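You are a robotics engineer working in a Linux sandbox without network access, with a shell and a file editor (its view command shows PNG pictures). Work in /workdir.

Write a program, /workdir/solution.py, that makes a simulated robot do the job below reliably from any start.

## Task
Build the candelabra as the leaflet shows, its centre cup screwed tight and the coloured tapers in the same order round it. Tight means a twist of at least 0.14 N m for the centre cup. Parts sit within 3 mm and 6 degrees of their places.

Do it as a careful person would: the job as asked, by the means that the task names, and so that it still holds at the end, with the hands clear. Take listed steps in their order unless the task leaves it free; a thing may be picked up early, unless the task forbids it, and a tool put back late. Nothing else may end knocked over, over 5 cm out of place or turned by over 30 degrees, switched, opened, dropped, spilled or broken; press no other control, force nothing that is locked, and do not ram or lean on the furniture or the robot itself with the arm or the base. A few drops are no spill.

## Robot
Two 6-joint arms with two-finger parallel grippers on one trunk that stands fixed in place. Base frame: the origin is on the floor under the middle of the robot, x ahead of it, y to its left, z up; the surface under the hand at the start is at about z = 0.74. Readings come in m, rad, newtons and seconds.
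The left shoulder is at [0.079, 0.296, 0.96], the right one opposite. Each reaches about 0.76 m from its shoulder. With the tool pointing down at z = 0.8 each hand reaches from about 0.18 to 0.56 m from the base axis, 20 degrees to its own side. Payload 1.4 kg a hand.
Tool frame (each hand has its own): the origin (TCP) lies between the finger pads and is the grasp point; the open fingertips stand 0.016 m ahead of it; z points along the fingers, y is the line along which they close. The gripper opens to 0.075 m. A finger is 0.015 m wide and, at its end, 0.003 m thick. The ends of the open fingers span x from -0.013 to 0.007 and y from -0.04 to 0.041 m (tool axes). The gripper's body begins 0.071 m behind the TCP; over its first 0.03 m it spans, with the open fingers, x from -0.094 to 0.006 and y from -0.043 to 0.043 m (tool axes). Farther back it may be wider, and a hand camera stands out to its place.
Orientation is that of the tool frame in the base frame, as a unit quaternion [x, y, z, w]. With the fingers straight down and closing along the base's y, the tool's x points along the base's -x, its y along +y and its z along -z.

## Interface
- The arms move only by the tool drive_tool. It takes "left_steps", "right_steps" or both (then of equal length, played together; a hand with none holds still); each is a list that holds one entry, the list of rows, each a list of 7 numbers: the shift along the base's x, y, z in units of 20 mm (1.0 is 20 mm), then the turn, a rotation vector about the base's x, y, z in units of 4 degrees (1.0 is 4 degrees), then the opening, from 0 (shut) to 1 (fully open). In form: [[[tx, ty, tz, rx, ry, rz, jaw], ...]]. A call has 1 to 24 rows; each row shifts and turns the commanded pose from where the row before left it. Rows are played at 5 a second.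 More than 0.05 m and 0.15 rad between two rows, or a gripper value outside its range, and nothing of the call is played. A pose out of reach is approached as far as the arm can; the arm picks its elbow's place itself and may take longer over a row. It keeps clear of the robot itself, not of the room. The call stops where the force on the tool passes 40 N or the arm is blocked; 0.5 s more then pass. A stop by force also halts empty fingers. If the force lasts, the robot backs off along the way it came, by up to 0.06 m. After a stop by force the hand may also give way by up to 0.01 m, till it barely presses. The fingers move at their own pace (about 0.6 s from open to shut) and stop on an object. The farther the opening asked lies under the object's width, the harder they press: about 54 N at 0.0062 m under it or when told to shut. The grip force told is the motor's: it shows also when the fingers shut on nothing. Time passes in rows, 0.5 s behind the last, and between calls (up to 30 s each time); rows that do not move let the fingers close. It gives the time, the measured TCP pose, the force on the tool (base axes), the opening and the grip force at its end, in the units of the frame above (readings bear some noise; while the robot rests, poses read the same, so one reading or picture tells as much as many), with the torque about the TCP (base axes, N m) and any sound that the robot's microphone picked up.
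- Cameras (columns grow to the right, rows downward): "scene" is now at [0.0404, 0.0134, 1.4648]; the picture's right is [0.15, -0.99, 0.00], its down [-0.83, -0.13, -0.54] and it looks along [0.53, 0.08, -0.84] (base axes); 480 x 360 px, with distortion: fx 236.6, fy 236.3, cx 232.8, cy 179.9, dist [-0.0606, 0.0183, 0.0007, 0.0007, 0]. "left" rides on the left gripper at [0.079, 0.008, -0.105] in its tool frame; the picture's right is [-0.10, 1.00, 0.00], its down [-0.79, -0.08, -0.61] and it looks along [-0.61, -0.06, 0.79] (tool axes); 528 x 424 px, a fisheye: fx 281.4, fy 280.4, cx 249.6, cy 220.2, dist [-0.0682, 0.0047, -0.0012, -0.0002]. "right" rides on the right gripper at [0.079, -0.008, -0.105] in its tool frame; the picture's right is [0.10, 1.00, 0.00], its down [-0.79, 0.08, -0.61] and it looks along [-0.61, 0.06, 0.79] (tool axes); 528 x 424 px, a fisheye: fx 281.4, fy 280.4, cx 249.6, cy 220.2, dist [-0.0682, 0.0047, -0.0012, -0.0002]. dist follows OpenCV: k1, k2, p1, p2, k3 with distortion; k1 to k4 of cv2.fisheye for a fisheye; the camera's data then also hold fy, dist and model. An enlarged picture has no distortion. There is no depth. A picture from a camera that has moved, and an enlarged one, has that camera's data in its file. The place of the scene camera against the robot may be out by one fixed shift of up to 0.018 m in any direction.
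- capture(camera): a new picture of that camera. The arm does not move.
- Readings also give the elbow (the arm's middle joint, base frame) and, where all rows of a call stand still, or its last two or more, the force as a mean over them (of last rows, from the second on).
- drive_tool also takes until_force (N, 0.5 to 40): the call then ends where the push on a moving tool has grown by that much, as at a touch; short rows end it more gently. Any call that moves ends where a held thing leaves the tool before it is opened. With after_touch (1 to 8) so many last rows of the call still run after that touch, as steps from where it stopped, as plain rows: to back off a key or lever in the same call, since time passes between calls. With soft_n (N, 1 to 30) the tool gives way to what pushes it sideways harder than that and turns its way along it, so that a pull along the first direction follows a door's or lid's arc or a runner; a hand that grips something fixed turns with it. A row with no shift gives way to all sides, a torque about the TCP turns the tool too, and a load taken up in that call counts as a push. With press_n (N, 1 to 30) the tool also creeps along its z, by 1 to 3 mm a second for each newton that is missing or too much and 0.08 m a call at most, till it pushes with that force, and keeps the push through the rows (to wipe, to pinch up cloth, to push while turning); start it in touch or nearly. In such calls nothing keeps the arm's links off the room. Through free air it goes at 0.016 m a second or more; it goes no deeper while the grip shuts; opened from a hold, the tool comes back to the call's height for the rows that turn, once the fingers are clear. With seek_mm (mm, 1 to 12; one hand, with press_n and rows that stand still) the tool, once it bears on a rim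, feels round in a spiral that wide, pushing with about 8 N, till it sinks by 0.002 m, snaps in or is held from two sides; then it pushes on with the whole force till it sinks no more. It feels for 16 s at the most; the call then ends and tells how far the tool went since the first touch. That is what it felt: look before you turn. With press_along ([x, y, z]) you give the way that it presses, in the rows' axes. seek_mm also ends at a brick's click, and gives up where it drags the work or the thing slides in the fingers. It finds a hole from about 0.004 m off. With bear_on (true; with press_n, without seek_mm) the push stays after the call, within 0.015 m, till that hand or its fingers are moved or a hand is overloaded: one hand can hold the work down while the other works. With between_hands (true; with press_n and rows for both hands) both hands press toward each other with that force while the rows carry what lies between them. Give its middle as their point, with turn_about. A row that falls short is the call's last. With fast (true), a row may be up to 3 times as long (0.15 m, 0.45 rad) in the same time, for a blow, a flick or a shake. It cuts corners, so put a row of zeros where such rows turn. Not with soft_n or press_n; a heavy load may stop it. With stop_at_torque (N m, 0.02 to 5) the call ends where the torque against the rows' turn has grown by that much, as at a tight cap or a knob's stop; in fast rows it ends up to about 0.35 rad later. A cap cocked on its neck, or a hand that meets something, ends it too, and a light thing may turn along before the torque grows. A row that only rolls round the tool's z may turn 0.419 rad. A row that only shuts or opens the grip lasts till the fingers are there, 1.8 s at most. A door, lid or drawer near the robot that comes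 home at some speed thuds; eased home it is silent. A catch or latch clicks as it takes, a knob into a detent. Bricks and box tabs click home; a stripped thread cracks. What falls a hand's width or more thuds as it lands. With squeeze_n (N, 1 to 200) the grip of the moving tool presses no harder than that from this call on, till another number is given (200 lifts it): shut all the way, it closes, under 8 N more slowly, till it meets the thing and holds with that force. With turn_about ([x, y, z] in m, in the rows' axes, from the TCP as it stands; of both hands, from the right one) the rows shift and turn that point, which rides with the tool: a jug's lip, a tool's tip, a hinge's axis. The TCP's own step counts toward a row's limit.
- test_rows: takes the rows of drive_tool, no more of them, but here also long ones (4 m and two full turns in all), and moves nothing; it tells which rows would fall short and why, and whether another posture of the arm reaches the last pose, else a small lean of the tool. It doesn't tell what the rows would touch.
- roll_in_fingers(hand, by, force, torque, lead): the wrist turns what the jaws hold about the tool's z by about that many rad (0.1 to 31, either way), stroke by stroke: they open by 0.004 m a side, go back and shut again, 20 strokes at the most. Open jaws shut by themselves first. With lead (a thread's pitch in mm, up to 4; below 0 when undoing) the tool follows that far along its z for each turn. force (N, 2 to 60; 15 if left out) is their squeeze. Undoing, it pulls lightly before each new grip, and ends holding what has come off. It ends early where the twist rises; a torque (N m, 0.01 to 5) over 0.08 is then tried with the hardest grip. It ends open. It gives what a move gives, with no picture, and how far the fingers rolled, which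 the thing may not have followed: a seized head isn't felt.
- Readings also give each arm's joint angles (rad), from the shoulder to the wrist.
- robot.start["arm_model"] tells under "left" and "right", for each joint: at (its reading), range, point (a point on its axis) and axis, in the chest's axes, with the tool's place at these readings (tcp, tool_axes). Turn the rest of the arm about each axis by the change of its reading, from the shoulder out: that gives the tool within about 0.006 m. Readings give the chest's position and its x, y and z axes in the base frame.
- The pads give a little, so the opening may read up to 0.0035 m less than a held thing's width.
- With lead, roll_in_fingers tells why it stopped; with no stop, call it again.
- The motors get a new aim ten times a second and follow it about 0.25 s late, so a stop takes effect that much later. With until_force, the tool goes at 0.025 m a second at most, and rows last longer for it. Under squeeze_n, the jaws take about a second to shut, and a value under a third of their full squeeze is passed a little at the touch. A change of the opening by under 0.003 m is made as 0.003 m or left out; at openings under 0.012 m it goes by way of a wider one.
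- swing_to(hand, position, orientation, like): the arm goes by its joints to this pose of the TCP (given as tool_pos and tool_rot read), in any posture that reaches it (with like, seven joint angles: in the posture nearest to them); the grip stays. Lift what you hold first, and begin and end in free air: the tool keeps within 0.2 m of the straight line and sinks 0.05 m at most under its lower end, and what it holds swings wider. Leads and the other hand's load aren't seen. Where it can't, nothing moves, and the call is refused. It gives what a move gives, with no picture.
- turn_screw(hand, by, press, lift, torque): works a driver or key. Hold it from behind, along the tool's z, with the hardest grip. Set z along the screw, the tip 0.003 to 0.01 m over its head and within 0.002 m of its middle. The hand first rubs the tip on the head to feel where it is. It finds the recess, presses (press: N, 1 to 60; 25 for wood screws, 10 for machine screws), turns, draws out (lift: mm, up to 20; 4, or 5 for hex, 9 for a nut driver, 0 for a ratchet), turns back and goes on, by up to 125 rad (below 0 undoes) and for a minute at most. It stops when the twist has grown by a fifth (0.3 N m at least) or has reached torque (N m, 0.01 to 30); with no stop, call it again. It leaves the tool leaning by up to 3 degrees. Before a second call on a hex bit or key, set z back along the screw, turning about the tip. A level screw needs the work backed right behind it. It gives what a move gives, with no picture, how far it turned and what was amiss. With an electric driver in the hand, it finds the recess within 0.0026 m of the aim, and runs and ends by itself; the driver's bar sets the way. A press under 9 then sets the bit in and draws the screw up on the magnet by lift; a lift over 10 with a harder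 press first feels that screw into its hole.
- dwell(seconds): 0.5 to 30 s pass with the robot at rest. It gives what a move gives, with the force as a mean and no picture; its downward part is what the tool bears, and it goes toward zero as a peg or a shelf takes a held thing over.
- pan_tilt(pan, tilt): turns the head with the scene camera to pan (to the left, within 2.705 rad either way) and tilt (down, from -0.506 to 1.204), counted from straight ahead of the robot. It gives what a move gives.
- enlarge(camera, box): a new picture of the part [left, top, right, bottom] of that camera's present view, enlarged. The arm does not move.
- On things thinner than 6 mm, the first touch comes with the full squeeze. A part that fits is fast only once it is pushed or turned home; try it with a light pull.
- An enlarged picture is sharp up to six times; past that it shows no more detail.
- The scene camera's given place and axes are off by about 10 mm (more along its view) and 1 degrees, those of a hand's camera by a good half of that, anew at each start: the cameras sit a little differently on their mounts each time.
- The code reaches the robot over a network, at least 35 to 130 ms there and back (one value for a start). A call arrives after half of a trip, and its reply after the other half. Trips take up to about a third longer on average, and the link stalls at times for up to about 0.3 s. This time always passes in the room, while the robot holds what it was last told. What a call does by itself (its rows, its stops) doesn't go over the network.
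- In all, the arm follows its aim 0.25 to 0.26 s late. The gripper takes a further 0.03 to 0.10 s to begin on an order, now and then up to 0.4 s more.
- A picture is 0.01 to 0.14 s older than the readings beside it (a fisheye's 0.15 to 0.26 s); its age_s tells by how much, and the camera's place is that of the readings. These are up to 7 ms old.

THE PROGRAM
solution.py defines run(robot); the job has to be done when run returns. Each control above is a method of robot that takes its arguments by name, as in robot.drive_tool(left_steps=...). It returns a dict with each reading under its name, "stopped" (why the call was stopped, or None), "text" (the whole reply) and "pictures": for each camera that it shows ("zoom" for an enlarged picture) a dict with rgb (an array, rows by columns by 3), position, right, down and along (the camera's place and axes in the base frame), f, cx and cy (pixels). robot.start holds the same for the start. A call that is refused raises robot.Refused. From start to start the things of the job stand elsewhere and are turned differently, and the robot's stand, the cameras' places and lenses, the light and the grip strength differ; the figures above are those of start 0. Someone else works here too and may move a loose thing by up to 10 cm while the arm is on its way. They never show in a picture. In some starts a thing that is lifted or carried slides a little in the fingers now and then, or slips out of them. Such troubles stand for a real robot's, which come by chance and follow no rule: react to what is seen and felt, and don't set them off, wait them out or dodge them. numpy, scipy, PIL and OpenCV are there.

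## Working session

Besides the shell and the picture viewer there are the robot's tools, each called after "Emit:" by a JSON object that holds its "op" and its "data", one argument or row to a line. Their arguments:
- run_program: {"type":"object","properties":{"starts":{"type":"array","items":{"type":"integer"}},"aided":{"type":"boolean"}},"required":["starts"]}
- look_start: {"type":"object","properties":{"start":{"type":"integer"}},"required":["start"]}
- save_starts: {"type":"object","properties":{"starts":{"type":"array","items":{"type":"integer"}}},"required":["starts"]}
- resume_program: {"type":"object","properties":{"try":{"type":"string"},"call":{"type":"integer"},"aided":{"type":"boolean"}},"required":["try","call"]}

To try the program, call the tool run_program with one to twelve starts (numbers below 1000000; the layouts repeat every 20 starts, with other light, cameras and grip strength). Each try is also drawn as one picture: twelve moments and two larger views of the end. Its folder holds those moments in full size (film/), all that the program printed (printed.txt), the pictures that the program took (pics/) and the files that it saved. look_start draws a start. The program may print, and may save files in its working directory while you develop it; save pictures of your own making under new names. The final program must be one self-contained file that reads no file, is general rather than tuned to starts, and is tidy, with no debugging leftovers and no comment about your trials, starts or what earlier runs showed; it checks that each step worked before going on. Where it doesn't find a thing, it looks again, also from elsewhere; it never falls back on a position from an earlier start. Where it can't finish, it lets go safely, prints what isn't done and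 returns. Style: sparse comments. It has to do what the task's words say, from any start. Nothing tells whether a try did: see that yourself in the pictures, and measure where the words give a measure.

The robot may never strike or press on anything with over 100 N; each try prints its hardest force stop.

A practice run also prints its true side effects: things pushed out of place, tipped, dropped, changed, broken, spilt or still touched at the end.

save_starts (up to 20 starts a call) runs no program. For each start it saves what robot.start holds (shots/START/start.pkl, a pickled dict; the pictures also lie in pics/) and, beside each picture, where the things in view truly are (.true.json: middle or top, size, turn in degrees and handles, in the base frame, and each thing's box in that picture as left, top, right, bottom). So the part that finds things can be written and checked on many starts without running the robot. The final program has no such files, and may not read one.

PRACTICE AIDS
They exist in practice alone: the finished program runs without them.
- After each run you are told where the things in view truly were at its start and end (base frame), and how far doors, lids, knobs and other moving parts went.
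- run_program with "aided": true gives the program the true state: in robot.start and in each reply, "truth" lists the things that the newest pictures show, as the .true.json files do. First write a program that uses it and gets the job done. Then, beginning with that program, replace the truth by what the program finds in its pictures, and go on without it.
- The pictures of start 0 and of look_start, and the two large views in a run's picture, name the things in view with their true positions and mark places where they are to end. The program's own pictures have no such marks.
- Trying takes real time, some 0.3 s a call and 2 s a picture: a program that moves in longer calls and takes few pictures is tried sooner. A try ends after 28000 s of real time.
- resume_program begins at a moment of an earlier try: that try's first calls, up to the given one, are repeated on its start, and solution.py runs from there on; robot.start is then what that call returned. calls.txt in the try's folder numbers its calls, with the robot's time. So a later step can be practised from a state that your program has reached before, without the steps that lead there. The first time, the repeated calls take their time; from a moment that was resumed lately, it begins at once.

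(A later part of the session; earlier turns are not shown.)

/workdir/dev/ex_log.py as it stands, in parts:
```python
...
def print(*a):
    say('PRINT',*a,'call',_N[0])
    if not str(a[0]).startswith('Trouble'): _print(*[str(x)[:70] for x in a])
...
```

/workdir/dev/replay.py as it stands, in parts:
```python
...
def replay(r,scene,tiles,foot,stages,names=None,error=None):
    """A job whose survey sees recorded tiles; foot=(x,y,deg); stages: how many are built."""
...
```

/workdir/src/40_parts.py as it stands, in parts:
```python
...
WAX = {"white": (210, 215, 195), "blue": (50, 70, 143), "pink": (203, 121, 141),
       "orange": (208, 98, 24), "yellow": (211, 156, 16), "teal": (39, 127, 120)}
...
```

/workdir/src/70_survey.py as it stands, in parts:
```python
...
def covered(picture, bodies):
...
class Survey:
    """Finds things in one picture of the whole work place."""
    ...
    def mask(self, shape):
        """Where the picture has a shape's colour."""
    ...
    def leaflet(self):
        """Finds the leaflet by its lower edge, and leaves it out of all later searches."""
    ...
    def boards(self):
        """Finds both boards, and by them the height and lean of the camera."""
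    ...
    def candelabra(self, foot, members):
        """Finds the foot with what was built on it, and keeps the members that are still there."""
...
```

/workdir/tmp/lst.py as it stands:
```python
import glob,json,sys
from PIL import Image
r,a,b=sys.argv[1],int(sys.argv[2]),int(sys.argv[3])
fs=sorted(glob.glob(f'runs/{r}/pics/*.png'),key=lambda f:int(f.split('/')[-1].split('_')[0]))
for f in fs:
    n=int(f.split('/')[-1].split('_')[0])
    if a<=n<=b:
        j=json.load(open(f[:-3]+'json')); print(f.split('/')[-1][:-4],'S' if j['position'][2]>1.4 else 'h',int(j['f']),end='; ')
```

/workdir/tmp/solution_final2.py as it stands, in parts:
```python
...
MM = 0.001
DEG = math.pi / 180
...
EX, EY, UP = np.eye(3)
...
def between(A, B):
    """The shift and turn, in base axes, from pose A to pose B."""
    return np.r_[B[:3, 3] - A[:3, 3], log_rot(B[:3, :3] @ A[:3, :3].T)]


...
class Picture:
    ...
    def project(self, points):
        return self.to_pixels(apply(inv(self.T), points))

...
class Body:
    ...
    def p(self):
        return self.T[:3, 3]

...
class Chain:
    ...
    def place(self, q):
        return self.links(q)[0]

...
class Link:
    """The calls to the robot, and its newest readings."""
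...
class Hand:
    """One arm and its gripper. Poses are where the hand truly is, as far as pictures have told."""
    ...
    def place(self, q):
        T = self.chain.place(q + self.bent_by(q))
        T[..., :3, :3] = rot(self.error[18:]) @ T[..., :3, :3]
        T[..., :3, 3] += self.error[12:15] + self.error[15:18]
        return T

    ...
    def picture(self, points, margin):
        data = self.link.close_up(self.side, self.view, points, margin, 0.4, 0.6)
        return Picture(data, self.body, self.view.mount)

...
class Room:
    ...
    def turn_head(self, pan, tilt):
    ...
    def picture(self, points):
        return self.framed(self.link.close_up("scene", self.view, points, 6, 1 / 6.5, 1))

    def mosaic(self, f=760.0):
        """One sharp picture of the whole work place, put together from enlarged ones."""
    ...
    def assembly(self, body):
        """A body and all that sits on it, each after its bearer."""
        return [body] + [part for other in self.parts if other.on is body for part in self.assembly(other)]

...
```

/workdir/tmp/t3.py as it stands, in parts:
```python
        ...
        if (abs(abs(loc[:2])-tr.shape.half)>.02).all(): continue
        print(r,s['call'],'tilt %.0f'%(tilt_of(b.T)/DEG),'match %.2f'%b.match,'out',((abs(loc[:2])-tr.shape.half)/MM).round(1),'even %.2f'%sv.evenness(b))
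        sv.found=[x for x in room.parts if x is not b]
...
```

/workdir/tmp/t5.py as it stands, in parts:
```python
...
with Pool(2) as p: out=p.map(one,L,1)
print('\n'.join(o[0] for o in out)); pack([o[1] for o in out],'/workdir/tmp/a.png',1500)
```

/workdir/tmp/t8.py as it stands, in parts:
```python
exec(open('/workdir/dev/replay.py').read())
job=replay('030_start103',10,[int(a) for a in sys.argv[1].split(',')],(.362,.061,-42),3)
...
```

```bash
cd /workdir && cat dev/build.py && cat src/60_room.py && cat dev/replay.py
```

```text
import glob,sys
src=[open(f).read().strip('\n') for f in sorted(glob.glob('/workdir/src/*.py'))]
extra=[open(f).read() for f in sys.argv[1:]]
open('/workdir/solution.py','w').write('\n\n\n'.join(src+extra)+'\n')
# ---------------------------------------------------------------- the room

def solid_distance(points, half, radius):
    flat = np.abs(points[..., :2]) - half[:2]
    side = np.hypot(*np.moveaxis(np.maximum(flat, 0), -1, 0)) + np.minimum(flat.max(-1), 0) - radius
    end = np.abs(points[..., 2]) - half[2]
    return np.hypot(np.maximum(side, 0), np.maximum(end, 0)) + np.minimum(np.maximum(side, end), 0)


class Room:
    """What stands on the table, and the scene camera."""

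    WORK = np.array(list(itertools.product((0.19, 0.5, 0.84), (-0.56, 0.0, 0.66), (TABLE,))))

    def __init__(self, link):
        self.link = link
        self.boards, self.parts, self.fixtures, self.edge = [], [], [], None
        self.head, self.view = Body("head", None, Picture.stated_pose(link.readings["pictures"]["scene"])), None
        self.stated, self.gaze = self.head.T.copy(), None
        trunk = Shape().box((-200, -380, 0), (135, 380, 1050)).slab((-200, -380, 0), (135, 380, 1050)).done()
        self.trunk = Body("trunk", trunk, np.eye(4))

    def framed(self, data):
        return Picture(data, self.head, inv(self.stated) @ Picture.stated_pose(data))

    def turn_head(self, pan, tilt):
        if (pan, tilt) == self.gaze:
            return
        self.link.call("pan_tilt", pan=pan, tilt=tilt)
        data = self.link.call("capture", camera="scene")["pictures"]["scene"]
        self.head.T = self.head.T @ inv(self.stated) @ Picture.stated_pose(data)
        self.stated = Picture.stated_pose(data)
        self.view, self.gaze = self.framed(data), (pan, tilt)
        self.link.gains["scene"] = colour_gain(data["rgb"])

    def picture(self, points):
        return self.framed(self.link.close_up("scene", self.view, points, 6, 1 / 6.5, 1))

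    def mosaic(self, f=760.0):
        """One sharp picture of the whole work place, put together from enlarged ones."""
        view = self.view
        whole = np.array([view.width, view.height], float)
        pixels = np.clip(view.project(self.WORK), 0, whole)
        low, high, size = pixels.min(0), pixels.max(0), whole * view.f[0] / f * 1.05
        counts = np.ceil((high - low) / size * 1.03).astype(int)
        corners = itertools.product(*[np.linspace(a, b - s, n) for a, b, s, n in zip(low, high, size, counts)])
        tiles = [self.link.enlarge("scene", np.r_[corner, corner + size]) for corner in corners]
        spans = np.array([(np.array([(0, 0), t["rgb"].shape[1::-1]]) - (t["cx"], t["cy"])) * f / t["f"] for t in tiles])
        grid = spans.reshape(*counts, 2, 2)
        origin = np.array([grid[0, :, 0, 0].max(), grid[:, 0, 0, 1].max()]) + 2
        shape = int(grid[-1, :, 1, 0].min() - origin[0]) - 2, int(grid[:, -1, 1, 1].min() - origin[1]) - 2
        total = np.zeros(shape[::-1] + (4,), np.float32)
        for tile, span in zip(tiles, spans):
            inside = np.pad(np.ones(np.array(tile["rgb"].shape[:2]) - 2, np.uint8), 1)
            weight = cv2.distanceTransform(inside, cv2.DIST_L1, 3)[..., None]
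            M = np.c_[np.eye(2) * f / tile["f"], span[0] - origin]
            total += cv2.warpAffine(np.dstack([tile["rgb"] * weight, weight]), M, shape)
        rgb = total[..., :3] / np.maximum(total[..., 3:], 0.1)
        return self.framed({**tiles[0], "rgb": rgb.round().astype(np.uint8), "f": f, "cx": -origin[0], "cy": -origin[1]})

    def assembly(self, body):
        """A body and all that sits on it, each after its bearer."""
        return [body] + [part for other in self.parts if other.on is body for part in self.assembly(other)]

    def move(self, body, T):
        body.T = T
        for part in self.assembly(body)[1:]:
            part.T = part.on.T @ part.seat

    def ground(self, points, margin=0.0):
        """The height of the table or the board under each point."""
        height = np.full(points.shape[:-1], TABLE)
        for board in self.boards:
            inside = (np.abs(apply(inv(board.T), points)[..., :2]) < board.shape.half + margin).all(-1)
            height[inside] = BOARD
        return height

    def floor(self, points):
        """The height of the ground or of a board's block under each point."""
        height = self.ground(points, -2 * MM)
        for board in self.boards:
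            T, half, _ = board.shape.solids[0]
            height[(np.abs(apply(inv(board.T @ T), points)[..., :2]) < half[:2] - 2 * MM).all(-1)] = TABLE + T[2, 3] + half[2]
        return height

    def lean_at(self, point):
        """How a dish leans that has its middle there: beside a board it rests on the board's edge."""
        for board in self.boards:
            local = apply(inv(board.T), point)[:2]
            out = board.T[:3, :2] @ (local - np.clip(local, -board.shape.half, board.shape.half))
            if 0.5 * MM < norm(out) < 24 * MM:
                return rot(np.cross(UP, unit(out)) * math.asin((BOARD - TABLE) / (norm(out) + 26 * MM)))
        return np.eye(3)

    def inside(self, point):
        """How far a point is from the table's edge, inward."""
        return cv2.pointPolygonTest(self.edge, (float(point[0]), float(point[1])), True)

    def gaps(self, poses, groups, bodies, most=30 * MM):
        """For points that ride on each pose: the least gap to the bodies, and that to the ground."""
        poses = np.asarray(poses).reshape(-1, 4, 4)
        solids = [(inv(body.T @ T), half, radius) for body in bodies for T, half, radius in body.shape.solids]
        things, ground = np.full(len(poses), most), np.full(len(poses), most)
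        for group in groups:
            middle = (group.min(0) + group.max(0)) / 2
            size = np.linalg.norm(group - middle, axis=1).max()
            centres = poses[:, :3, :3] @ middle + poses[:, :3, 3]
            low = np.flatnonzero(centres[:, 2] - size < BOARD + most)
            points = group @ poses[low, :3, :3].transpose(0, 2, 1) + poses[low, None, :3, 3]
            ground[low] = np.minimum(ground[low], (points[..., 2] - self.ground(points, 2 * MM)).min(1))
            for T, half, radius in solids:
                near = np.flatnonzero(solid_distance(apply(T, centres), half, radius) - size < things)
                if len(near):
                    local = T @ poses[near]
                    points = group @ local[:, :3, :3].transpose(0, 2, 1) + local[:, None, :3, 3]
                    things[near] = np.minimum(things[near], solid_distance(points, half, radius).min(1))
        return things, ground
exec(open('/workdir/dev/devlib.py').read())
def picdata(r,n):
    f=glob.glob(f'/workdir/runs/{r}/pics/{n:03d}_*.png')[0]; d=json.load(open(f[:-3]+'json')); d['rgb']=cv2.imread(f)[...,::-1].copy(); return d
def replay(r,scene,tiles,foot,stages,names=None,error=None):
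    """A job whose survey sees recorded tiles; foot=(x,y,deg); stages: how many are built."""
    k=r.split('start')[1]
    class Robot:
        class Refused(Exception): pass
        start=pickle.load(open(f'/workdir/shots/{k}/start.pkl','rb')); i=0
        def pan_tilt(s,**kw): return {}
        def capture(s,**kw): return {'pictures':{'scene':picdata(r,scene)}}
        def enlarge(s,**kw): s.i+=1; return {'pictures':{'zoom':picdata(r,tiles[(s.i-1)%len(tiles)])}}
    job=Job(Robot())
    for w in job.workers: w.park=w.recover=lambda:None
    job.foot.T=pose(rot(foot[2]*DEG*UP),(*foot[:2],TABLE))
    for p,n in zip(job.tapers,names or ['teal','yellow','orange','pink','blue']): p.name=n
    job.room.parts=[job.foot]
    for st in job.stages[:stages]:
        for p in st:
            seat=shifted(p.seat,0); p.part=Body(p.name,shape_of(p.name,0),p.T,SEATED,p.on,seat); job.room.parts.append(p.part)
    job.tight=stages>1
    return job
```

```bash
cd /workdir && cat src/70_survey.py && cat runs/030_start100/printed.txt
```

```text
# ---------------------------------------------------------------- finding things with the scene camera

FLAT = spread(np.array([2, 2, 0.3]), np.array([0.2, 0.2, 1.5]))
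STANDING = spread(np.array([2, 2, 1]), np.array([1.5, 1.5, 2]))
LYING = spread(3, 5)


def blobs(mask, least):
    """The pixels of each patch of a mask, largest first."""
    count, labels, stats, _ = cv2.connectedComponentsWithStats(mask.astype(np.uint8))
    order = [i for i in 1 + np.argsort(-stats[1:, 4]) if stats[i, 4] >= least]
    return [np.argwhere(labels == i)[:, ::-1] for i in order]


def opened(mask, size):
    return cv2.morphologyEx(mask.astype(np.uint8), cv2.MORPH_OPEN, np.ones((size, size), np.uint8)) > 0


def closed(mask, size):
    return cv2.morphologyEx(mask.astype(np.uint8), cv2.MORPH_CLOSE, np.ones((size, size), np.uint8)) > 0


def grown(mask, size):
    return cv2.dilate(mask.astype(np.uint8), np.ones((size, size), np.uint8)) > 0


def filled(mask, pixels):
    """A mask of the convex hull of some pixels."""
    return cv2.fillConvexPoly(np.zeros(mask.shape[:2], np.uint8), cv2.convexHull(pixels.astype(np.int32)), 1) > 0


def silhouette(picture, body, step=1):
    """The top left pixel of a box round a body, and where in the box the body shows."""
    corners = np.clip(picture.project(body.point(body.shape.hull)), -60, (picture.width + 60, picture.height + 60))
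    low, high = np.floor(corners.min(0) / step).astype(int), np.ceil(corners.max(0) / step).astype(int)
    grid = np.dstack(np.meshgrid(np.arange(low[0], high[0] + 1), np.arange(low[1], high[1] + 1))) * step
    depth = body.shape.depth(apply(inv(body.T), picture.T[:3, 3]), picture.rays(grid.reshape(-1, 2)) @ body.T[:3, :3])
    return low, np.isfinite(depth).reshape(grid.shape[:2])


def covered(picture, bodies):
    mask = np.zeros((picture.height, picture.width), bool)
    for body in bodies:
        low, shown = silhouette(picture, body)
        pixels = np.argwhere(shown)[:, ::-1] + low
        mask[tuple(pixels[picture.holds(pixels)].T[::-1])] = True
    return mask


def attitudes(shape, rolls=range(0, 360, 30)):
    """Ways in which a loose part may stand or lie; an arm rests on both its ends."""
    if shape is ARM:
        turns = [[rot(pitch * DEG * EY) @ rot(roll * DEG * EX) for pitch in range(-24, 13)] for roll in rolls]
        return [max(row, key=lambda R: ((shape.hull - shape.middle) @ R[2]).min()) for row in turns]
    return [rot(pitch * DEG * EY) for pitch in {CENTRE_CUP: (0, 98), DISH: (0,), UPTURNED: (180,)}.get(shape, (0, 90))]


def resting_turns(shape):
    return [rot(a * DEG * UP) @ R for R in attitudes(shape) for a in range(0, 360, 360 if abs(R[2, 2]) > 0.999 else 15)]


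def read_order(picture):
    """The colours in the leaflet's view from above, clockwise, or None."""
    rgb = picture.smooth()
    light = rgb.sum(-1)
    paper = opened(light > 0.7 * np.percentile(light, 90), 3)
    drawn = np.ones(light.shape, np.uint8)
    for patch in blobs(paper, 350):
        drawn[tuple(patch.T[::-1])] = 0
    depth = cv2.GaussianBlur(cv2.distanceTransform(drawn, cv2.DIST_L2, 5), (0, 0), 1.5)
    discs = peaks_of(depth, 400, 15)[:, ::-1]
    discs = discs[picture.holds(discs, 8) & (depth[tuple(discs.T[::-1])] > 5)]
    radii = depth[tuple(discs.T[::-1])]
    names = [name for name in WAX if name != "white"]
    for middle, radius in zip(discs, radii):
        away = np.linalg.norm(discs - middle, axis=1) / (radius + 1e-6)
        cups = discs[(abs(away - 1.55) < 0.35) & (abs(radii - 0.35 * radius) < 0.12 * radius)]
        if len(cups) != 5 or norm(cups.mean(0) - middle) > 0.3 * radius:
            continue
        cups = sorted(cups, key=lambda cup: bearing(cup - middle))
        colours = np.array([cv2.getRectSubPix(rgb, (int(0.22 * radius) + 1,) * 2, cup.astype(float)).mean((0, 1)) for cup in cups])
        hues, wanted = (unit(c - c.mean(1, keepdims=True)) for c in (colours, np.array([WAX[name] for name in names])))
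        likeness = hues @ wanted.T
        best = linear_sum_assignment(-likeness)[1]
        if likeness[range(5), best].min() > 0.6:
            return [names[i] for i in best]
    return None


class Survey:
    """Finds things in one picture of the whole work place."""

    def __init__(self, room, picture):
        self.room, self.picture, self.rgb = room, picture, picture.smooth()
        self.bare = greenish(self.rgb) & (self.rgb[..., 1] > 1.1 * self.rgb[..., 0])
        patches = blobs(opened(self.bare, 15), 20000)
        if not patches:
            raise Failed("the table is not in sight")
        self.outline = cv2.convexHull(np.vstack(patches).astype(np.int32))[:, 0]
        self.table = filled(self.rgb, self.outline)
        self.glare = self.rgb[..., 0] > 0.96 * np.percentile(self.rgb[..., 0], 99.9)
        self.found, self.taken = [], np.zeros_like(self.table)

    def add(self, body):
        self.found.append(body)
        self.taken |= covered(self.picture, [body])

    def mask(self, shape):
        """Where the picture has a shape's colour."""
        tint = shape.tint(self.rgb)
        if shape.tint is brass_tint:
            off_boards = ~grown(covered(self.picture, self.room.boards), 5)
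            return (tint > np.where(off_boards, 0.25, 0.62)) & self.table
        if shape.tint is black_tint:
            return (tint > 0.4) & (self.rgb.sum(-1) < 450) & ~(greenish(self.rgb) & (tint < 0.9)) & self.table
        bluish = self.rgb[..., 2] > 0.82 * self.rgb[..., 1]
        if shape is TAPERS["white"]:
            return (tint > 0.9) & (self.rgb.min(-1) > 115) & bluish & ~self.bare & self.table
        return (tint > 0.6) & (bluish | (shape is not TAPERS["pink"])) & self.table

    def leaflet(self):
        """Finds the leaflet by its lower edge, and leaves it out of all later searches."""
        red, green, least = self.rgb[..., 0], self.rgb[..., 1], self.rgb.min(-1)
        pale = red / (green + 1) + 0.25 * least / np.median(least[self.table]) > 1.2
        paper = pale & (least > 115) & (red < 1.25 * green) & (brass_tint(self.rgb) < 0.05)
        paper &= ~grown(covered(self.picture, self.room.parts), 15)
        cards = blobs(closed(opened(paper & self.table, 5), 9), 2500)
        if not cards:
            raise Failed("the leaflet is not in sight")
        sheet = min(cards, key=lambda card: card[:, 1].min() // 20)
        corners = cv2.approxPolyDP(cv2.convexHull(sheet.astype(np.int32)), 3, True)[:, 0]
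        sides = [(a, b) for a, b in zip(corners, np.roll(corners, -1, 0)) if b[0] < a[0]]
        right, left = self.picture.on_level(np.array(max(sides, key=lambda side: side[0][0] - side[1][0])), TABLE)
        size = (0, -5, 0), (130, norm(left - right) / MM + 5, 330)
        card = Body("leaflet", Shape().box(*size).slab(*size).done(),
                    pose(rot((bearing(left - right) - 90 * DEG) * UP), right))
        self.table &= ~(grown(filled(self.rgb, sheet), 3) & (brass_tint(self.rgb) < 0.7))
        self.table[:max(0, int(self.picture.project(card.point([0, 0.15, 0.035]))[1]) - 25)] = False
        return card

    def clutter(self):
        """Other things on the table, as boxes to keep clear of."""
        other = self.table & ~greenish(self.rgb) & ~grown(self.taken | covered(self.picture, self.room.boards), 21)
        boxes = []
        for patch in blobs(closed(opened(other, 7), 25), 2500):
            points = self.picture.on_level(patch[::5], TABLE + 10 * MM)[:, :2]
            centre, (a, b), angle = cv2.minAreaRect((points / MM).astype(np.float32))
            size = (-a / 2, -b / 2, 0), (a / 2, b / 2, 40)
            boxes.append(Body("clutter", Shape().box(*size).slab(*size).done(),
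                              pose(rot(angle * DEG * UP), np.r_[np.array(centre) * MM, TABLE])))
        return boxes

    def board(self, shape, patch):
        """The best fit of a board to a patch of pixels."""
        centre, size, angle = cv2.minAreaRect(self.picture.on_level(patch[::7], BOARD)[:, :2].astype(np.float32))
        eye, tried = self.picture.T[:3, 3], []
        scale = np.clip(2.07 * math.sqrt(shape.half.prod() / np.prod(size)), 0.94, 1.06)
        for quarter, nearer in itertools.product(range(4), (1, scale)):
            T = pose(rot((angle + 90 * quarter) * DEG * UP), eye + nearer * ((*centre, TABLE) - eye))
            tried.append(Body("board", shape, T, FLAT))
            fit = Fit([self.picture], tried[-1:], [Tie(tried[-1], spread(20, np.array([1, 1, 4])))])
            fit.seek(self.picture, tried[-1:], 24, 1).refine((3, 1.5), 200)
        return max(tried, key=lambda board: board.match)

    def boards(self):
        """Finds both boards, and by them the height and lean of the camera."""
        brass = brass_tint(self.rgb)
        wood = opened((wood_tint(self.rgb) > 0.15) & (brass > 0.03) & (brass < 0.62) & self.table, 5)
        patches = [patch[wood[tuple(patch.T[::-1])]] for patch in blobs(opened(self.table & ~self.bare, 31), 9000)]
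        patches = sorted((patch for patch in patches if len(patch) > 4000), key=len)[-2:]
        if len(patches) < 2:
            raise Failed("the boards are not in sight")
        pairs = [[self.board(shape, patch) for shape, patch in zip((RACK, TRAY), order)] for order in (patches, patches[::-1])]
        boards = max(pairs, key=lambda pair: pair[0].match + pair[1].match)
        head, level = self.room.head, spread(np.array([30, 30, 0.1]), np.array([0.02, 0.02, 4]))
        ties = [Tie(b, level, T=levelled(b.T, TABLE)) for b in boards]
        Fit([self.picture], boards, ties + [Tie(head, spread(np.array([6, 6, 14]), 1))]).refine((3, 3, 2, 1.2, 1))
        if min(b.match for b in boards) < 0.35:
            raise Failed("the boards are not in sight")
        for board in boards:
            board.seat = levelled(board.T, TABLE)
        self.room.boards = boards
        self.room.edge = self.picture.on_level(self.outline, TABLE)[:, :2].astype(np.float32)

    def share(self, body, mask):
        """How much of a body's free outline has its colour; wax loses its colour in the glare."""
        shown = covered(self.picture, [body]) & ~self.taken & ~(self.glare & ~mask & body.shape.matt)
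        return (shown & mask).sum() / (shown.sum() + 30)

    def evenness(self, dish):
        """How little the light varies round a dish's hole: an upright one shows its dark inner wall there."""
        ring = np.array([r * MM * heading(a) for r in (17, 19, 21, 23, 25) for a in np.arange(0, 6.2, 0.13)])
        pixels = self.picture.project(dish.point(ring)).round().astype(int)
        light = self.rgb[tuple(pixels[self.picture.holds(pixels)].T[::-1])].sum(-1)
        return np.percentile(light, 8) / (np.median(light) + 1)

    def fit(self, body, doubt):
        return Fit([self.picture], [body], [Tie(body, doubt)], self.found + self.room.boards)

    def racked_arms(self):
        rack, mask = self.room.boards[0], self.mask(ARM)
        for k in range(-2, 3):
            seat = pose(rot(90 * DEG * UP) @ rot(3 * DEG * EY), (52 * MM * k, -20.6 * MM, 29.9 * MM))
            arm = Body("arm", ARM, rack.T @ seat, spread(1, 2), rack, seat)
            self.fit(arm, spread(np.array([1, 1, 0.5]), 1.5)).refine((3, 2, 1))
            if arm.match > 0.45 and self.share(arm, mask) > 0.6:
                self.add(arm)

    def stood_tapers(self):
        tray = self.room.boards[1]
        for x, y in itertools.product((54.3, 114.3), (-68, 0, 68)):
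            seat = pose(None, np.array([x, y, 8]) * MM)
            tapers = [Body(name, TAPERS[name], tray.T @ seat, spread(1, 2), tray, seat) for name in WAX if not self.named(name)]
            shares = [self.share(taper, self.mask(taper.shape)) for taper in tapers]
            if tapers and max(shares) > 0.35:
                taper = tapers[int(np.argmax(shares))]
                self.fit(taper, spread(np.array([0.7, 0.7, 0.3]), 1.5)).refine((3, 2, 1))
                if taper.match > 0.6:
                    self.add(taper)

    def named(self, name):
        return [body for body in self.found if body.name == name]

    def lay_taper(self, taper):
        """Lowers a taper along the line of sight till it stands, or till no other pitch lets it lie lower."""
        middle, axis, standing = taper.middle(), taper.T[:3, 2], tilt_of(taper.T) < 45 * DEG
        turns = np.array([rot(bearing(axis) * UP) @ rot(pitch * DEG * EY) for pitch in ([0] if standing else range(63, 118, 3))])
        spine = np.outer([0] if standing else np.arange(4, 100, 6), MM * UP) - taper.shape.middle
        middles = self.picture.on_level(self.picture.project(middle), TABLE + np.arange(100, 0, -1)[:, None] * MM)
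        points = middles[:, None, None] + spine @ turns.transpose(0, 2, 1)
        gaps = (points[..., 2] - self.room.floor(points)).min(-1) - (not standing) * TAPER_RADIUS * MM
        level = np.argmax(gaps.max(1) < 0.5 * MM)
        R = turns[gaps[level].argmax()]
        taper.T = pose(R, middles[level] - R @ taper.shape.middle)

    def lay(self, body):
        """Slides a body along the line of sight till it rests on the ground."""
        if body.name in WAX:
            return self.lay_taper(body)
        if body.name == "dish":
            body.T = turned_about(body.T, body.middle(), self.room.lean_at(body.p) @ attitudes(body.shape)[0] @ body.T[:3, :3].T)
        ray = unit(body.middle() - self.picture.T[:3, 3])
        points = body.point(body.shape.hull)
        body.T = shifted(body.T, ray * (points[:, 2] - self.room.ground(points, -3 * MM)).min() / -ray[2])
        higher = np.array([shifted(body.T, -by * MM * ray) for by in range(0, 40, 4)])
        gaps = self.room.gaps(higher, [body.shape.hull], self.room.boards + self.named("foot"), 0.0)[0]
        body.T = higher[np.argmax(gaps > -4 * MM)]

    def guesses(self, name, shape, turns, patch, worth):
        """Bodies whose outlines cover most of the colour near a patch, and their twins with the same outline."""
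        centre = self.picture.on_level(patch.mean(0), BOARD + 10 * MM)
        low, high = patch.min(0) // 2, patch.max(0) // 2
        guesses = []
        for R in turns:
            body = Body(name, shape, pose(R, centre - R @ shape.middle))
            self.lay(body)
            corner, shown = silhouette(self.picture, body, 2)
            size = np.array(shown.shape[::-1])
            start, end = np.minimum(low, high - size) - 6, np.maximum(high, low + size) + 6
            window = worth[start[1] + 400:end[1] + 400, start[0] + 400:end[0] + 400]
            _, score, _, at = cv2.minMaxLoc(cv2.matchTemplate(window, shown.astype(np.float32), cv2.TM_CCORR))
            pixel = self.picture.project(body.middle()) + 2 * (start + at - corner)
            body.T = shifted(body.T, self.picture.on_level(pixel, body.middle()[2]) - body.middle())
            guesses.append((score, body))
        guesses.sort(key=lambda guess: -guess[0])
        best = [body for score, body in guesses[:5] if score > 0.75 * guesses[0][0] and score > 40]
        ray = unit(centre - self.picture.T[:3, 3])
        twins = [(np.eye(3) - 2 * np.outer(ray, ray)) @ b.T[:3, :3] @ np.diag([1, -1, 1]) @ b.T[:3, :3].T for b in best]
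        return best + [Body(name, shape, turned_about(b.T, b.middle(), R)) for b, R in zip(best, twins) if name != "dish"]

    def too_wide(self, mask):
        """Where patches of a colour are too wide for a taper, as a cloth is."""
        wide = np.zeros_like(mask)
        for patch in blobs(closed(opened(mask & ~grown(self.taken, 9), 5), 7), 1000):
            if min(cv2.minAreaRect(self.picture.on_level(patch, BOARD)[:, :2].astype(np.float32))[1]) > 50 * MM:
                wide |= grown(filled(mask, patch), 21)
        return wide

    def rate(self, body, mask):
        """Fits a guess at a loose part, and tells how much speaks for it."""
        wax = body.name in WAX
        if wax:
            self.lay(body)
            self.fit(body, LYING).seek(self.picture, [body], 20, 3)
        for widths in ((4, 2.5, 1.5, 1), (4, 2.5, 1.5, 1), (1.5, 1)):
            self.lay(body)
            doubt = FLAT * 2 if body.name == "dish" else spread(1, 3) * widths[0]
            fit = self.fit(body, doubt).refine(widths, 220 if widths[0] > 2 else 2000)
        share = self.share(body, mask)
        if body.match < (0.55 if wax else 0.4) or share < 0.55 or (body.shape is UPTURNED and self.evenness(body) < 0.67):
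            return 0
        # An upturned dish shows fewer edges, and a standing taper has much the same outline as a lying one.
        odds = 2 if body.shape is UPTURNED else 1.25 if wax and tilt_of(body.T) < 3 * DEG else 1
        return (body.match - 0.35) * fit.sought[body] * share * odds

    def hunt(self, *names):
        """Finds loose parts of one colour."""
        sorts = [sort for sort in SORTS if sort[0] in names]
        mask, wax = self.mask(sorts[0][1]), names[0] in WAX
        passed = self.too_wide(mask) if wax else np.zeros_like(mask)
        while True:
            missing = [(name, shape) for name, shape, count in sorts if len(self.named(name)) < count]
            left = mask & ~grown(self.taken, 5) & ~passed
            patches = blobs(closed(opened(left, 3), 7), 220)
            if not missing or not patches:
                return
            unsure = self.taken | (self.glare & wax)
            worth = np.pad(np.where(left, 1, np.where(unsure, 0, -0.6))[::2, ::2].astype(np.float32), 400)
            results = [(self.rate(body, mask), body) for name, shape in missing
                       for body in self.guesses(name, shape, resting_turns(shape), patches[0], worth)]
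            score, body = max(results, key=lambda result: result[0], default=(0, None))
            if score:
                body.doubt = STANDING if tilt_of(body.T) < 2 * DEG else LYING
                self.add(body)
            else:
                passed[tuple(patches[0].T[::-1])] = True

    def candelabra(self, foot, members):
        """Finds the foot with what was built on it, and keeps the members that are still there."""
        glare = (self.rgb[..., 0] > 150) & ~self.bare
        mask = closed(((brass_tint(self.rgb) > 0.3) | glare) & self.table & ~covered(self.picture, self.room.boards), 11)
        hubs = [self.picture.on_level(patch.mean(0), TABLE + 0.07) - 0.07 * UP for patch in blobs(opened(mask, 15), 900)[:4]]
        yaws = range(0, 360, 18) if members else range(0, 72, 24)
        starts = [foot.T] * bool(members) + [pose(rot(yaw * DEG * UP) @ foot.T[:3, :3], hub) for yaw in yaws for hub in hubs]
        seats = [inv(body.on.T) @ body.T for body in members]
        results, before = [], foot.T
        for start in starts:
            foot.T = levelled(start, TABLE)
            for body, seat in zip(members, seats):
                body.T = body.on.T @ seat
            ties = [Tie(foot, FLAT * (8, 8, 1, 1, 1, 8))] + [Tie(body, spread(0.2, 0.4), body.on) for body in members]
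            fit = Fit([self.picture], [foot] + members, ties, self.room.boards)
            fit.seek(self.picture, fit.shown, 24, 1).refine((3, 1.5, 1), 200)
            results.append((fit.match, fit.poses()))
            if members and fit.match > 0.58:
                break
        match, poses = max(results, key=lambda result: result[0], default=(0, None))
        if match < 0.45:
            self.room.move(foot, before)
            raise Failed("the foot is not in sight")
        fit.restore(poses)
        foot.seat, foot.doubt = levelled(foot.T, TABLE), FLAT
        self.add(foot)
        self.table |= covered(self.picture, members)
        for body in members:
            hidden = covered(self.picture, [b for b in [foot] + members if b.shape.tint is not body.shape.tint])
            shown = covered(self.picture, [body]) & ~hidden
            if body.on in self.found and (self.mask(body.shape) & shown).sum() > 0.25 * (shown.sum() - 150):
                self.add(body)
Trouble: the foot is not where it was expected.
Trouble: the arm is not where it was expected.
Trouble: no orange was found.
Trouble: no orange was found.
Trouble: no orange was found.
Trouble: no orange was found.
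Trouble: no orange was found.
Trouble: no orange was found.
Trouble: no orange was found.
Trouble: no orange was found.
Trouble: no orange was found.
Trouble: no orange was found.
Trouble: no orange was found.
Trouble: no orange was found.
Trouble: no orange was found.
Not done: orange not in place
```

```bash
cd /workdir && python3 tmp/lst.py 030_start100 905 975 | cut -c1-200 | tail -75
```

```text
906_zoom h 347; 907_zoom S 1471; 911_zoom h 461; 912_zoom S 1456; 914_zoom S 684; 915_zoom S 680; 916_zoom S 713; 917_zoom S 705; 918_zoom S 687; 919_zoom S 683; 921_zoom h 302; 924_zoom h 305; 926_zo
```

View /workdir/runs/030_start100/film.png

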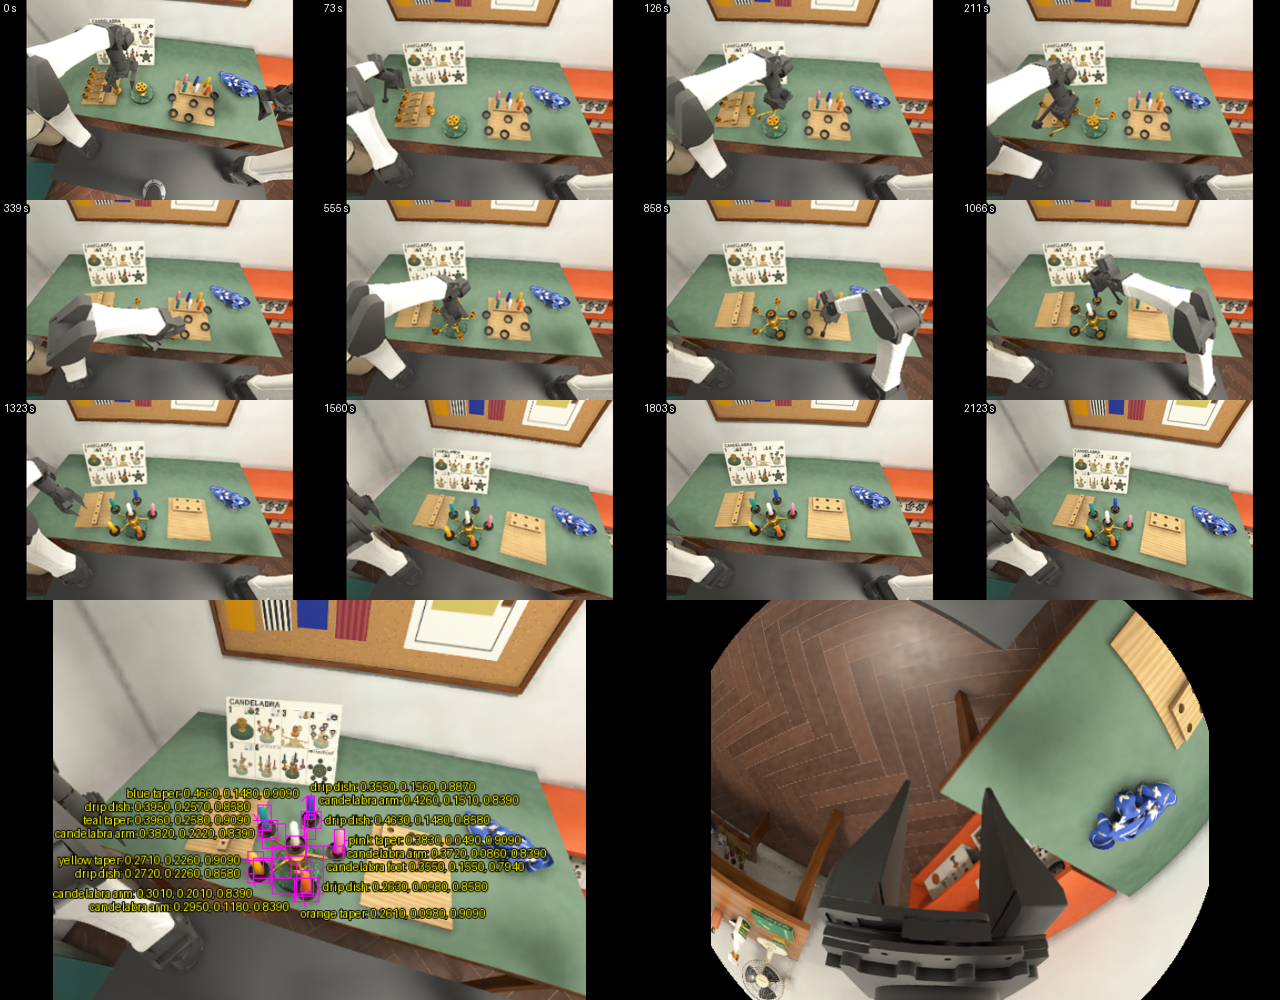

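```bash
cd /workdir && python3 tmp/lst.py 030_start100 880 1000 | fold -w 200; cat > tmp/t9.py <<'EOF'
exec(open('/workdir/dev/replay.py').read())
best=None
for names in (['blue','teal','yellow','orange','pink'],):
    job=replay('030_start100',9,[914,915,916,917,918,919],(.355,.155,-4),5,names)
    room=job.room
    room.turn_head(0.1,.95)
    survey=Survey(room,room.mosaic()); survey.boards(); survey.leaflet()
    members=room.assembly(job.foot)[1:]
    survey.candelabra(job.foot,members)
    vis=survey.picture.rgb.copy()
    for body in members:
        hidden = covered(survey.picture, [b for b in [job.foot] + members if b.shape.tint is not body.shape.tint])
        whole=covered(survey.picture,[body]); shown = whole & ~hidden
        print(body.name,body.p.round(3),'whole',whole.sum(),'shown',shown.sum(),'col',(survey.mask(body.shape)&shown).sum(),'colwhole',(survey.mask(body.shape)&whole).sum(),'match %.2f'%body.match,body in survey.found)
        if body.name in WAX:
            cs,_=cv2.findContours(whole.astype(np.uint8),cv2.RETR_EXTERNAL,cv2.CHAIN_APPROX_NONE); cv2.drawContours(vis,cs,-1,(255,0,255),1)
    c=survey.picture.project(job.foot.p+0.1*UP).astype(int)
    a=survey.picture.rgb[c[1]-170:c[1]+190,c[0]-190:c[0]+190]; b=vis[c[1]-170:c[1]+190,c[0]-190:c[0]+190]
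    cv2.imwrite('tmp/a.png',cv2.resize(np.hstack([a,b]),None,fx=1.6,fy=1.6)[...,::-1])
EOF
timeout 300 python3 tmp/t9.py
```

```text
884_zoom h 360; 887_zoom h 279; 892_zoom h 323; 893_zoom S 1469; 897_zoom h 320; 898_zoom S 1458; 900_zoom h 320; 901_zoom S 1469; 903_zoom h 337; 904_zoom S 1471; 906_zoom h 347; 907_zoom S 1471; 911
_zoom h 461; 912_zoom S 1456; 914_zoom S 684; 915_zoom S 680; 916_zoom S 713; 917_zoom S 705; 918_zoom S 687; 919_zoom S 683; 921_zoom h 302; 924_zoom h 305; 926_zoom h 306; 930_zoom h 302; 934_zoom h
 304; 936_zoom h 305; 938_zoom S 684; 939_zoom S 680; 940_zoom S 713; 941_zoom S 705; 942_zoom S 687; 943_zoom S 683; 945_zoom h 305; 949_zoom h 305; 952_zoom h 304; 956_zoom h 306; 959_zoom h 305; 96
3_zoom h 304; 967_scene S 231; 968_zoom S 697; 969_zoom S 691; 970_zoom S 672; 971_zoom S 708; 972_zoom S 700; 973_zoom S 680; 974_zoom S 673; 975_zoom S 672; 976_zoom S 674; 978_zoom h 302; 982_zoom 
h 304; 984_zoom h 305; 989_zoom h 306; 992_zoom h 304; 994_zoom h 304; 996_zoom S 692; 997_zoom S 691; 998_zoom S 672; 999_zoom S 702; 1000_zoom S 700; arm [0.375 0.165 0.827] whole 2003 shown 567 col 557 colwhole 915 match 0.67 True
dish [0.463 0.16  0.851] whole 1838 shown 992 col 707 colwhole 1057 match 0.54 True
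blue [0.463 0.16  0.853] whole 1717 shown 985 col 920 colwhole 1377 match 0.87 True
arm [0.362 0.185 0.827] whole 2245 shown 676 col 668 colwhole 1050 match 0.72 True
dish [0.394 0.268 0.852] whole 2100 shown 1127 col 801 colwhole 1183 match 0.61 True
teal [0.394 0.267 0.853] whole 1942 shown 1099 col 994 colwhole 1542 match 0.87 True
arm [0.34  0.179 0.827] whole 2653 shown 1191 col 1140 colwhole 2137 match 0.70 True
dish [0.271 0.236 0.852] whole 2759 shown 1521 col 1255 colwhole 1782 match 0.75 True
yellow [0.271 0.235 0.853] whole 2079 shown 929 col 232 colwhole 1318 match 0.83 True
arm [0.338 0.155 0.827] whole 2287 shown 698 col 651 colwhole 1835 match 0.62 True
dish [0.264 0.107 0.851] whole 2775 shown 1656 col 1422 colwhole 1858 match 0.69 True
orange [0.263 0.107 0.853] whole 1712 shown 319 col 12 colwhole 1072 match 0.78 False
arm [0.36  0.147 0.827] whole 2241 shown 1070 col 1055 colwhole 1404 match 0.65 True
dish [0.382 0.061 0.852] whole 2169 shown 1192 col 859 colwhole 1240 match 0.63 True
pink [0.382 0.061 0.853] whole 1729 shown 850 col 780 colwhole 1447 match 0.84 True
centre cup [0.355 0.166 0.84 ] whole 3182 shown 1472 col 1340 colwhole 1796 match 0.63 True
dish [0.355 0.167 0.881] whole 2436 shown 693 col 549 colwhole 1498 match 0.74 True
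white [0.355 0.166 0.882] whole 2005 shown 1011 col 998 colwhole 1733 match 0.82 True
```

View /workdir/tmp/a.png

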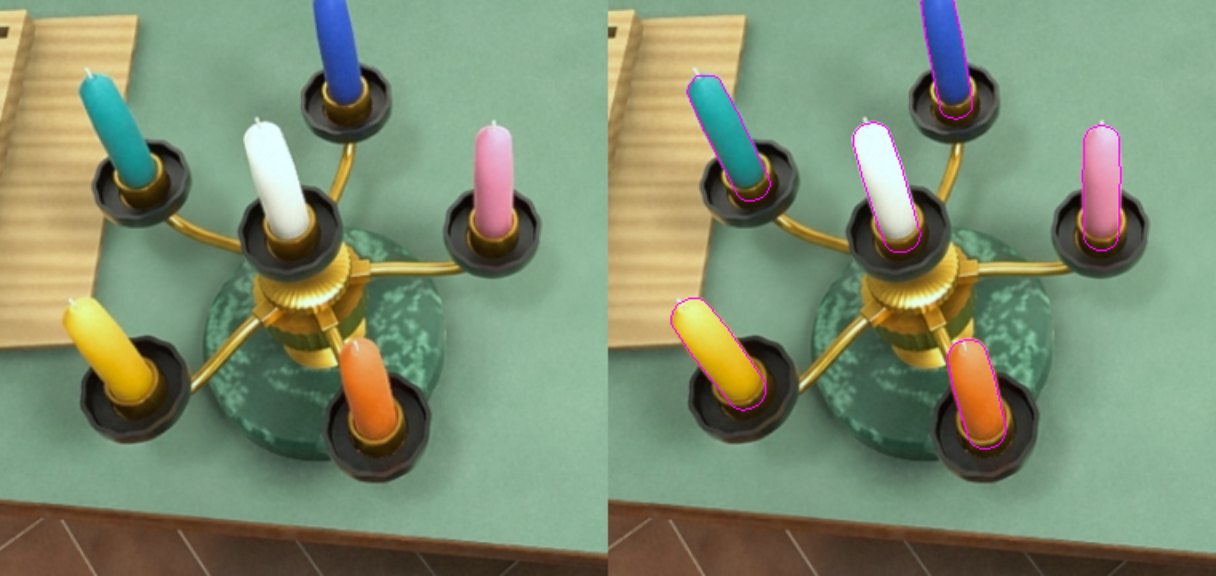

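```bash
cd /workdir && cat > dev/ex_reach.py <<'EOF'
def run(robot):
    link = Link(robot)
    hand = Hand(link, "left")
    def test(q, label):
        path = hand.chain.place(np.linspace(hand.q, q, 24))
        scale = np.repeat([20 * MM, 4 * DEG], 3)
        rows = [[float(v) for v in between(a, b) / scale] + [1.0] for a, b in zip(path, path[1:])]
        try:
            text = robot.test_rows(left_steps=[rows])["text"]
        except robot.Refused as r:
            text = "refused %s" % r
        print(label, np.degrees(q).round().tolist(), hand.chain.place(q)[:3, 3].round(3).tolist(), text[:420].replace("\n", " | "))
    test(np.radians([72, 65, 53, 78, 116, -59.]), "goal")
    for swing in (60, 64, 68, 76):
        test(np.radians([swing, 65, 53, 78, 116, -59.]), "swing")
EOF
python3 dev/build.py dev/ex_reach.py; python3 - <<'EOF'
import pickle,numpy as np
s=pickle.load(open('/workdir/shots/103/start.pkl','rb'))
m=s['arm_model']['left']
for k in m: print(k,np.round(m[k],3).tolist())
EOF
```

```text
at [0.708, 0.177, 0.0, 1.486, 1.473, 1.576, 0.705]
range [[-2.583, 3.019], [-1.536, 2.059], [0.0, 0.0], [0.035, 3.054], [-1.536, 1.536], [0.035, 3.107], [-2.059, 2.059]]
point [[0.06, 0.3, -0.041], [0.075, 0.287, 0.0], [0.075, 0.287, 0.0], [0.11, 0.257, 0.26], [0.3, 0.094, 0.297], [0.33, 0.068, 0.224], [0.3, 0.094, 0.188]]
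axis [[0.0, 0.0, -1.0], [0.651, 0.759, 0.0], [0.0, 0.0, 0.0], [0.651, 0.759, 0.0], [0.651, 0.759, 0.0], [0.759, -0.651, 0.007], [-0.008, 0.001, 1.0]]Traceback (most recent call last):
  File "<stdin>", line 4, in <module>
    return _wrapfunc(a, 'round', decimals=decimals, out=out)
    return _wrapit(obj, method, *args, **kwds)
    result = getattr(arr, method)(*args, **kwds)
numpy._core._exceptions._UFuncOutputCastingError: Cannot cast ufunc 'multiply' output from dtype('float64') to dtype('bool') with casting rule 'same_kind'
```

Emit:
{"op": "run_program", "data": {
  "starts": [103]
}}

```text
start 103: the program ran to its end; ended at 0 s after 5 calls; force stops 0; side effects: none; picture: runs/032_start103/film.png
truly, at the start (base frame, m): candelabra foot middle [0.516, 0.082, 0.794], turned -45.0 degrees; candelabra arm middle [0.341, 0.357, 0.78], turned 90.0 degrees; candelabra arm middle [0.393, 0.357, 0.78], turned 90.0 degrees; candelabra arm middle [0.445, 0.357, 0.78], turned 90.0 degrees; candelabra arm middle [0.497, 0.357, 0.78], turned 90.0 degrees; candelabra arm middle [0.603, 0.405, 0.765], turned -83.0 degrees; drip dish middle [0.341, -0.136, 0.754], turned -5.0 degrees; blue taper middle [0.558, -0.276, 0.807], turned -93.0 degrees; drip dish middle [0.338, -0.263, 0.754], turned -93.0 degrees; teal taper middle [0.502, -0.205, 0.807], turned -93.0 degrees; drip dish middle [0.333, -0.348, 0.754], turned -93.0 degrees; yellow taper middle [0.554, -0.344, 0.807], turned -93.0 degrees; drip dish middle [0.428, -0.183, 0.754], turned -93.0 degrees; orange taper middle [0.494, -0.34, 0.807], turned -93.0 degrees; drip dish middle [0.423, -0.268, 0.754], turned -93.0 degrees; pink taper middle [0.562, -0.208, 0.807], turned -93.0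 degrees
truly, at the end (base frame, m): candelabra foot middle [0.516, 0.082, 0.794], turned -45.0 degrees; candelabra arm middle [0.341, 0.357, 0.78], turned 90.0 degrees; candelabra arm middle [0.393, 0.357, 0.78], turned 90.0 degrees; candelabra arm middle [0.445, 0.357, 0.78], turned 90.0 degrees; candelabra arm middle [0.497, 0.357, 0.78], turned 90.0 degrees; candelabra arm middle [0.603, 0.405, 0.765], turned -83.0 degrees; drip dish middle [0.341, -0.136, 0.754], turned -5.0 degrees; blue taper middle [0.558, -0.276, 0.807], turned -93.0 degrees; drip dish middle [0.338, -0.263, 0.754], turned -93.0 degrees; teal taper middle [0.502, -0.205, 0.807], turned -93.0 degrees; drip dish middle [0.333, -0.348, 0.754], turned -93.0 degrees; yellow taper middle [0.554, -0.344, 0.807], turned -93.0 degrees; drip dish middle [0.428, -0.183, 0.754], turned -93.0 degrees; orange taper middle [0.494, -0.34, 0.807], turned -93.0 degrees; drip dish middle [0.423, -0.268, 0.754], turned -93.0 degrees; pink taper middle [0.562, -0.208, 0.807], turned -93.0 degrees
goal [72.0, 65.0, 53.0, 78.0, 116.0, -59.0] [0.293, -0.071, 0.817] every row is in reach
swing [60.0, 65.0, 53.0, 78.0, 116.0, -59.0] [0.365, -0.015, 0.817] every row is in reach
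swing [64.0, 65.0, 53.0, 78.0, 116.0, -59.0] [0.342, -0.035, 0.817] every row is in reach
swing [68.0, 65.0, 53.0, 78.0, 116.0, -59.0] [0.318, -0.054, 0.817] every row is in reach
swing [76.0, 65.0, 53.0, 78.0, 116.0, -59.0] [0.267, -0.087, 0.817] left hand would fall short: row 21, 22, 23 (row 21: the arm would meet the robot's body; short by 0.009 m and 0.07 rad; no clear posture reaches the last pose from here; it does with the tool turned by [-0.349, 0.384, 0.017] rad about the base axes)
```

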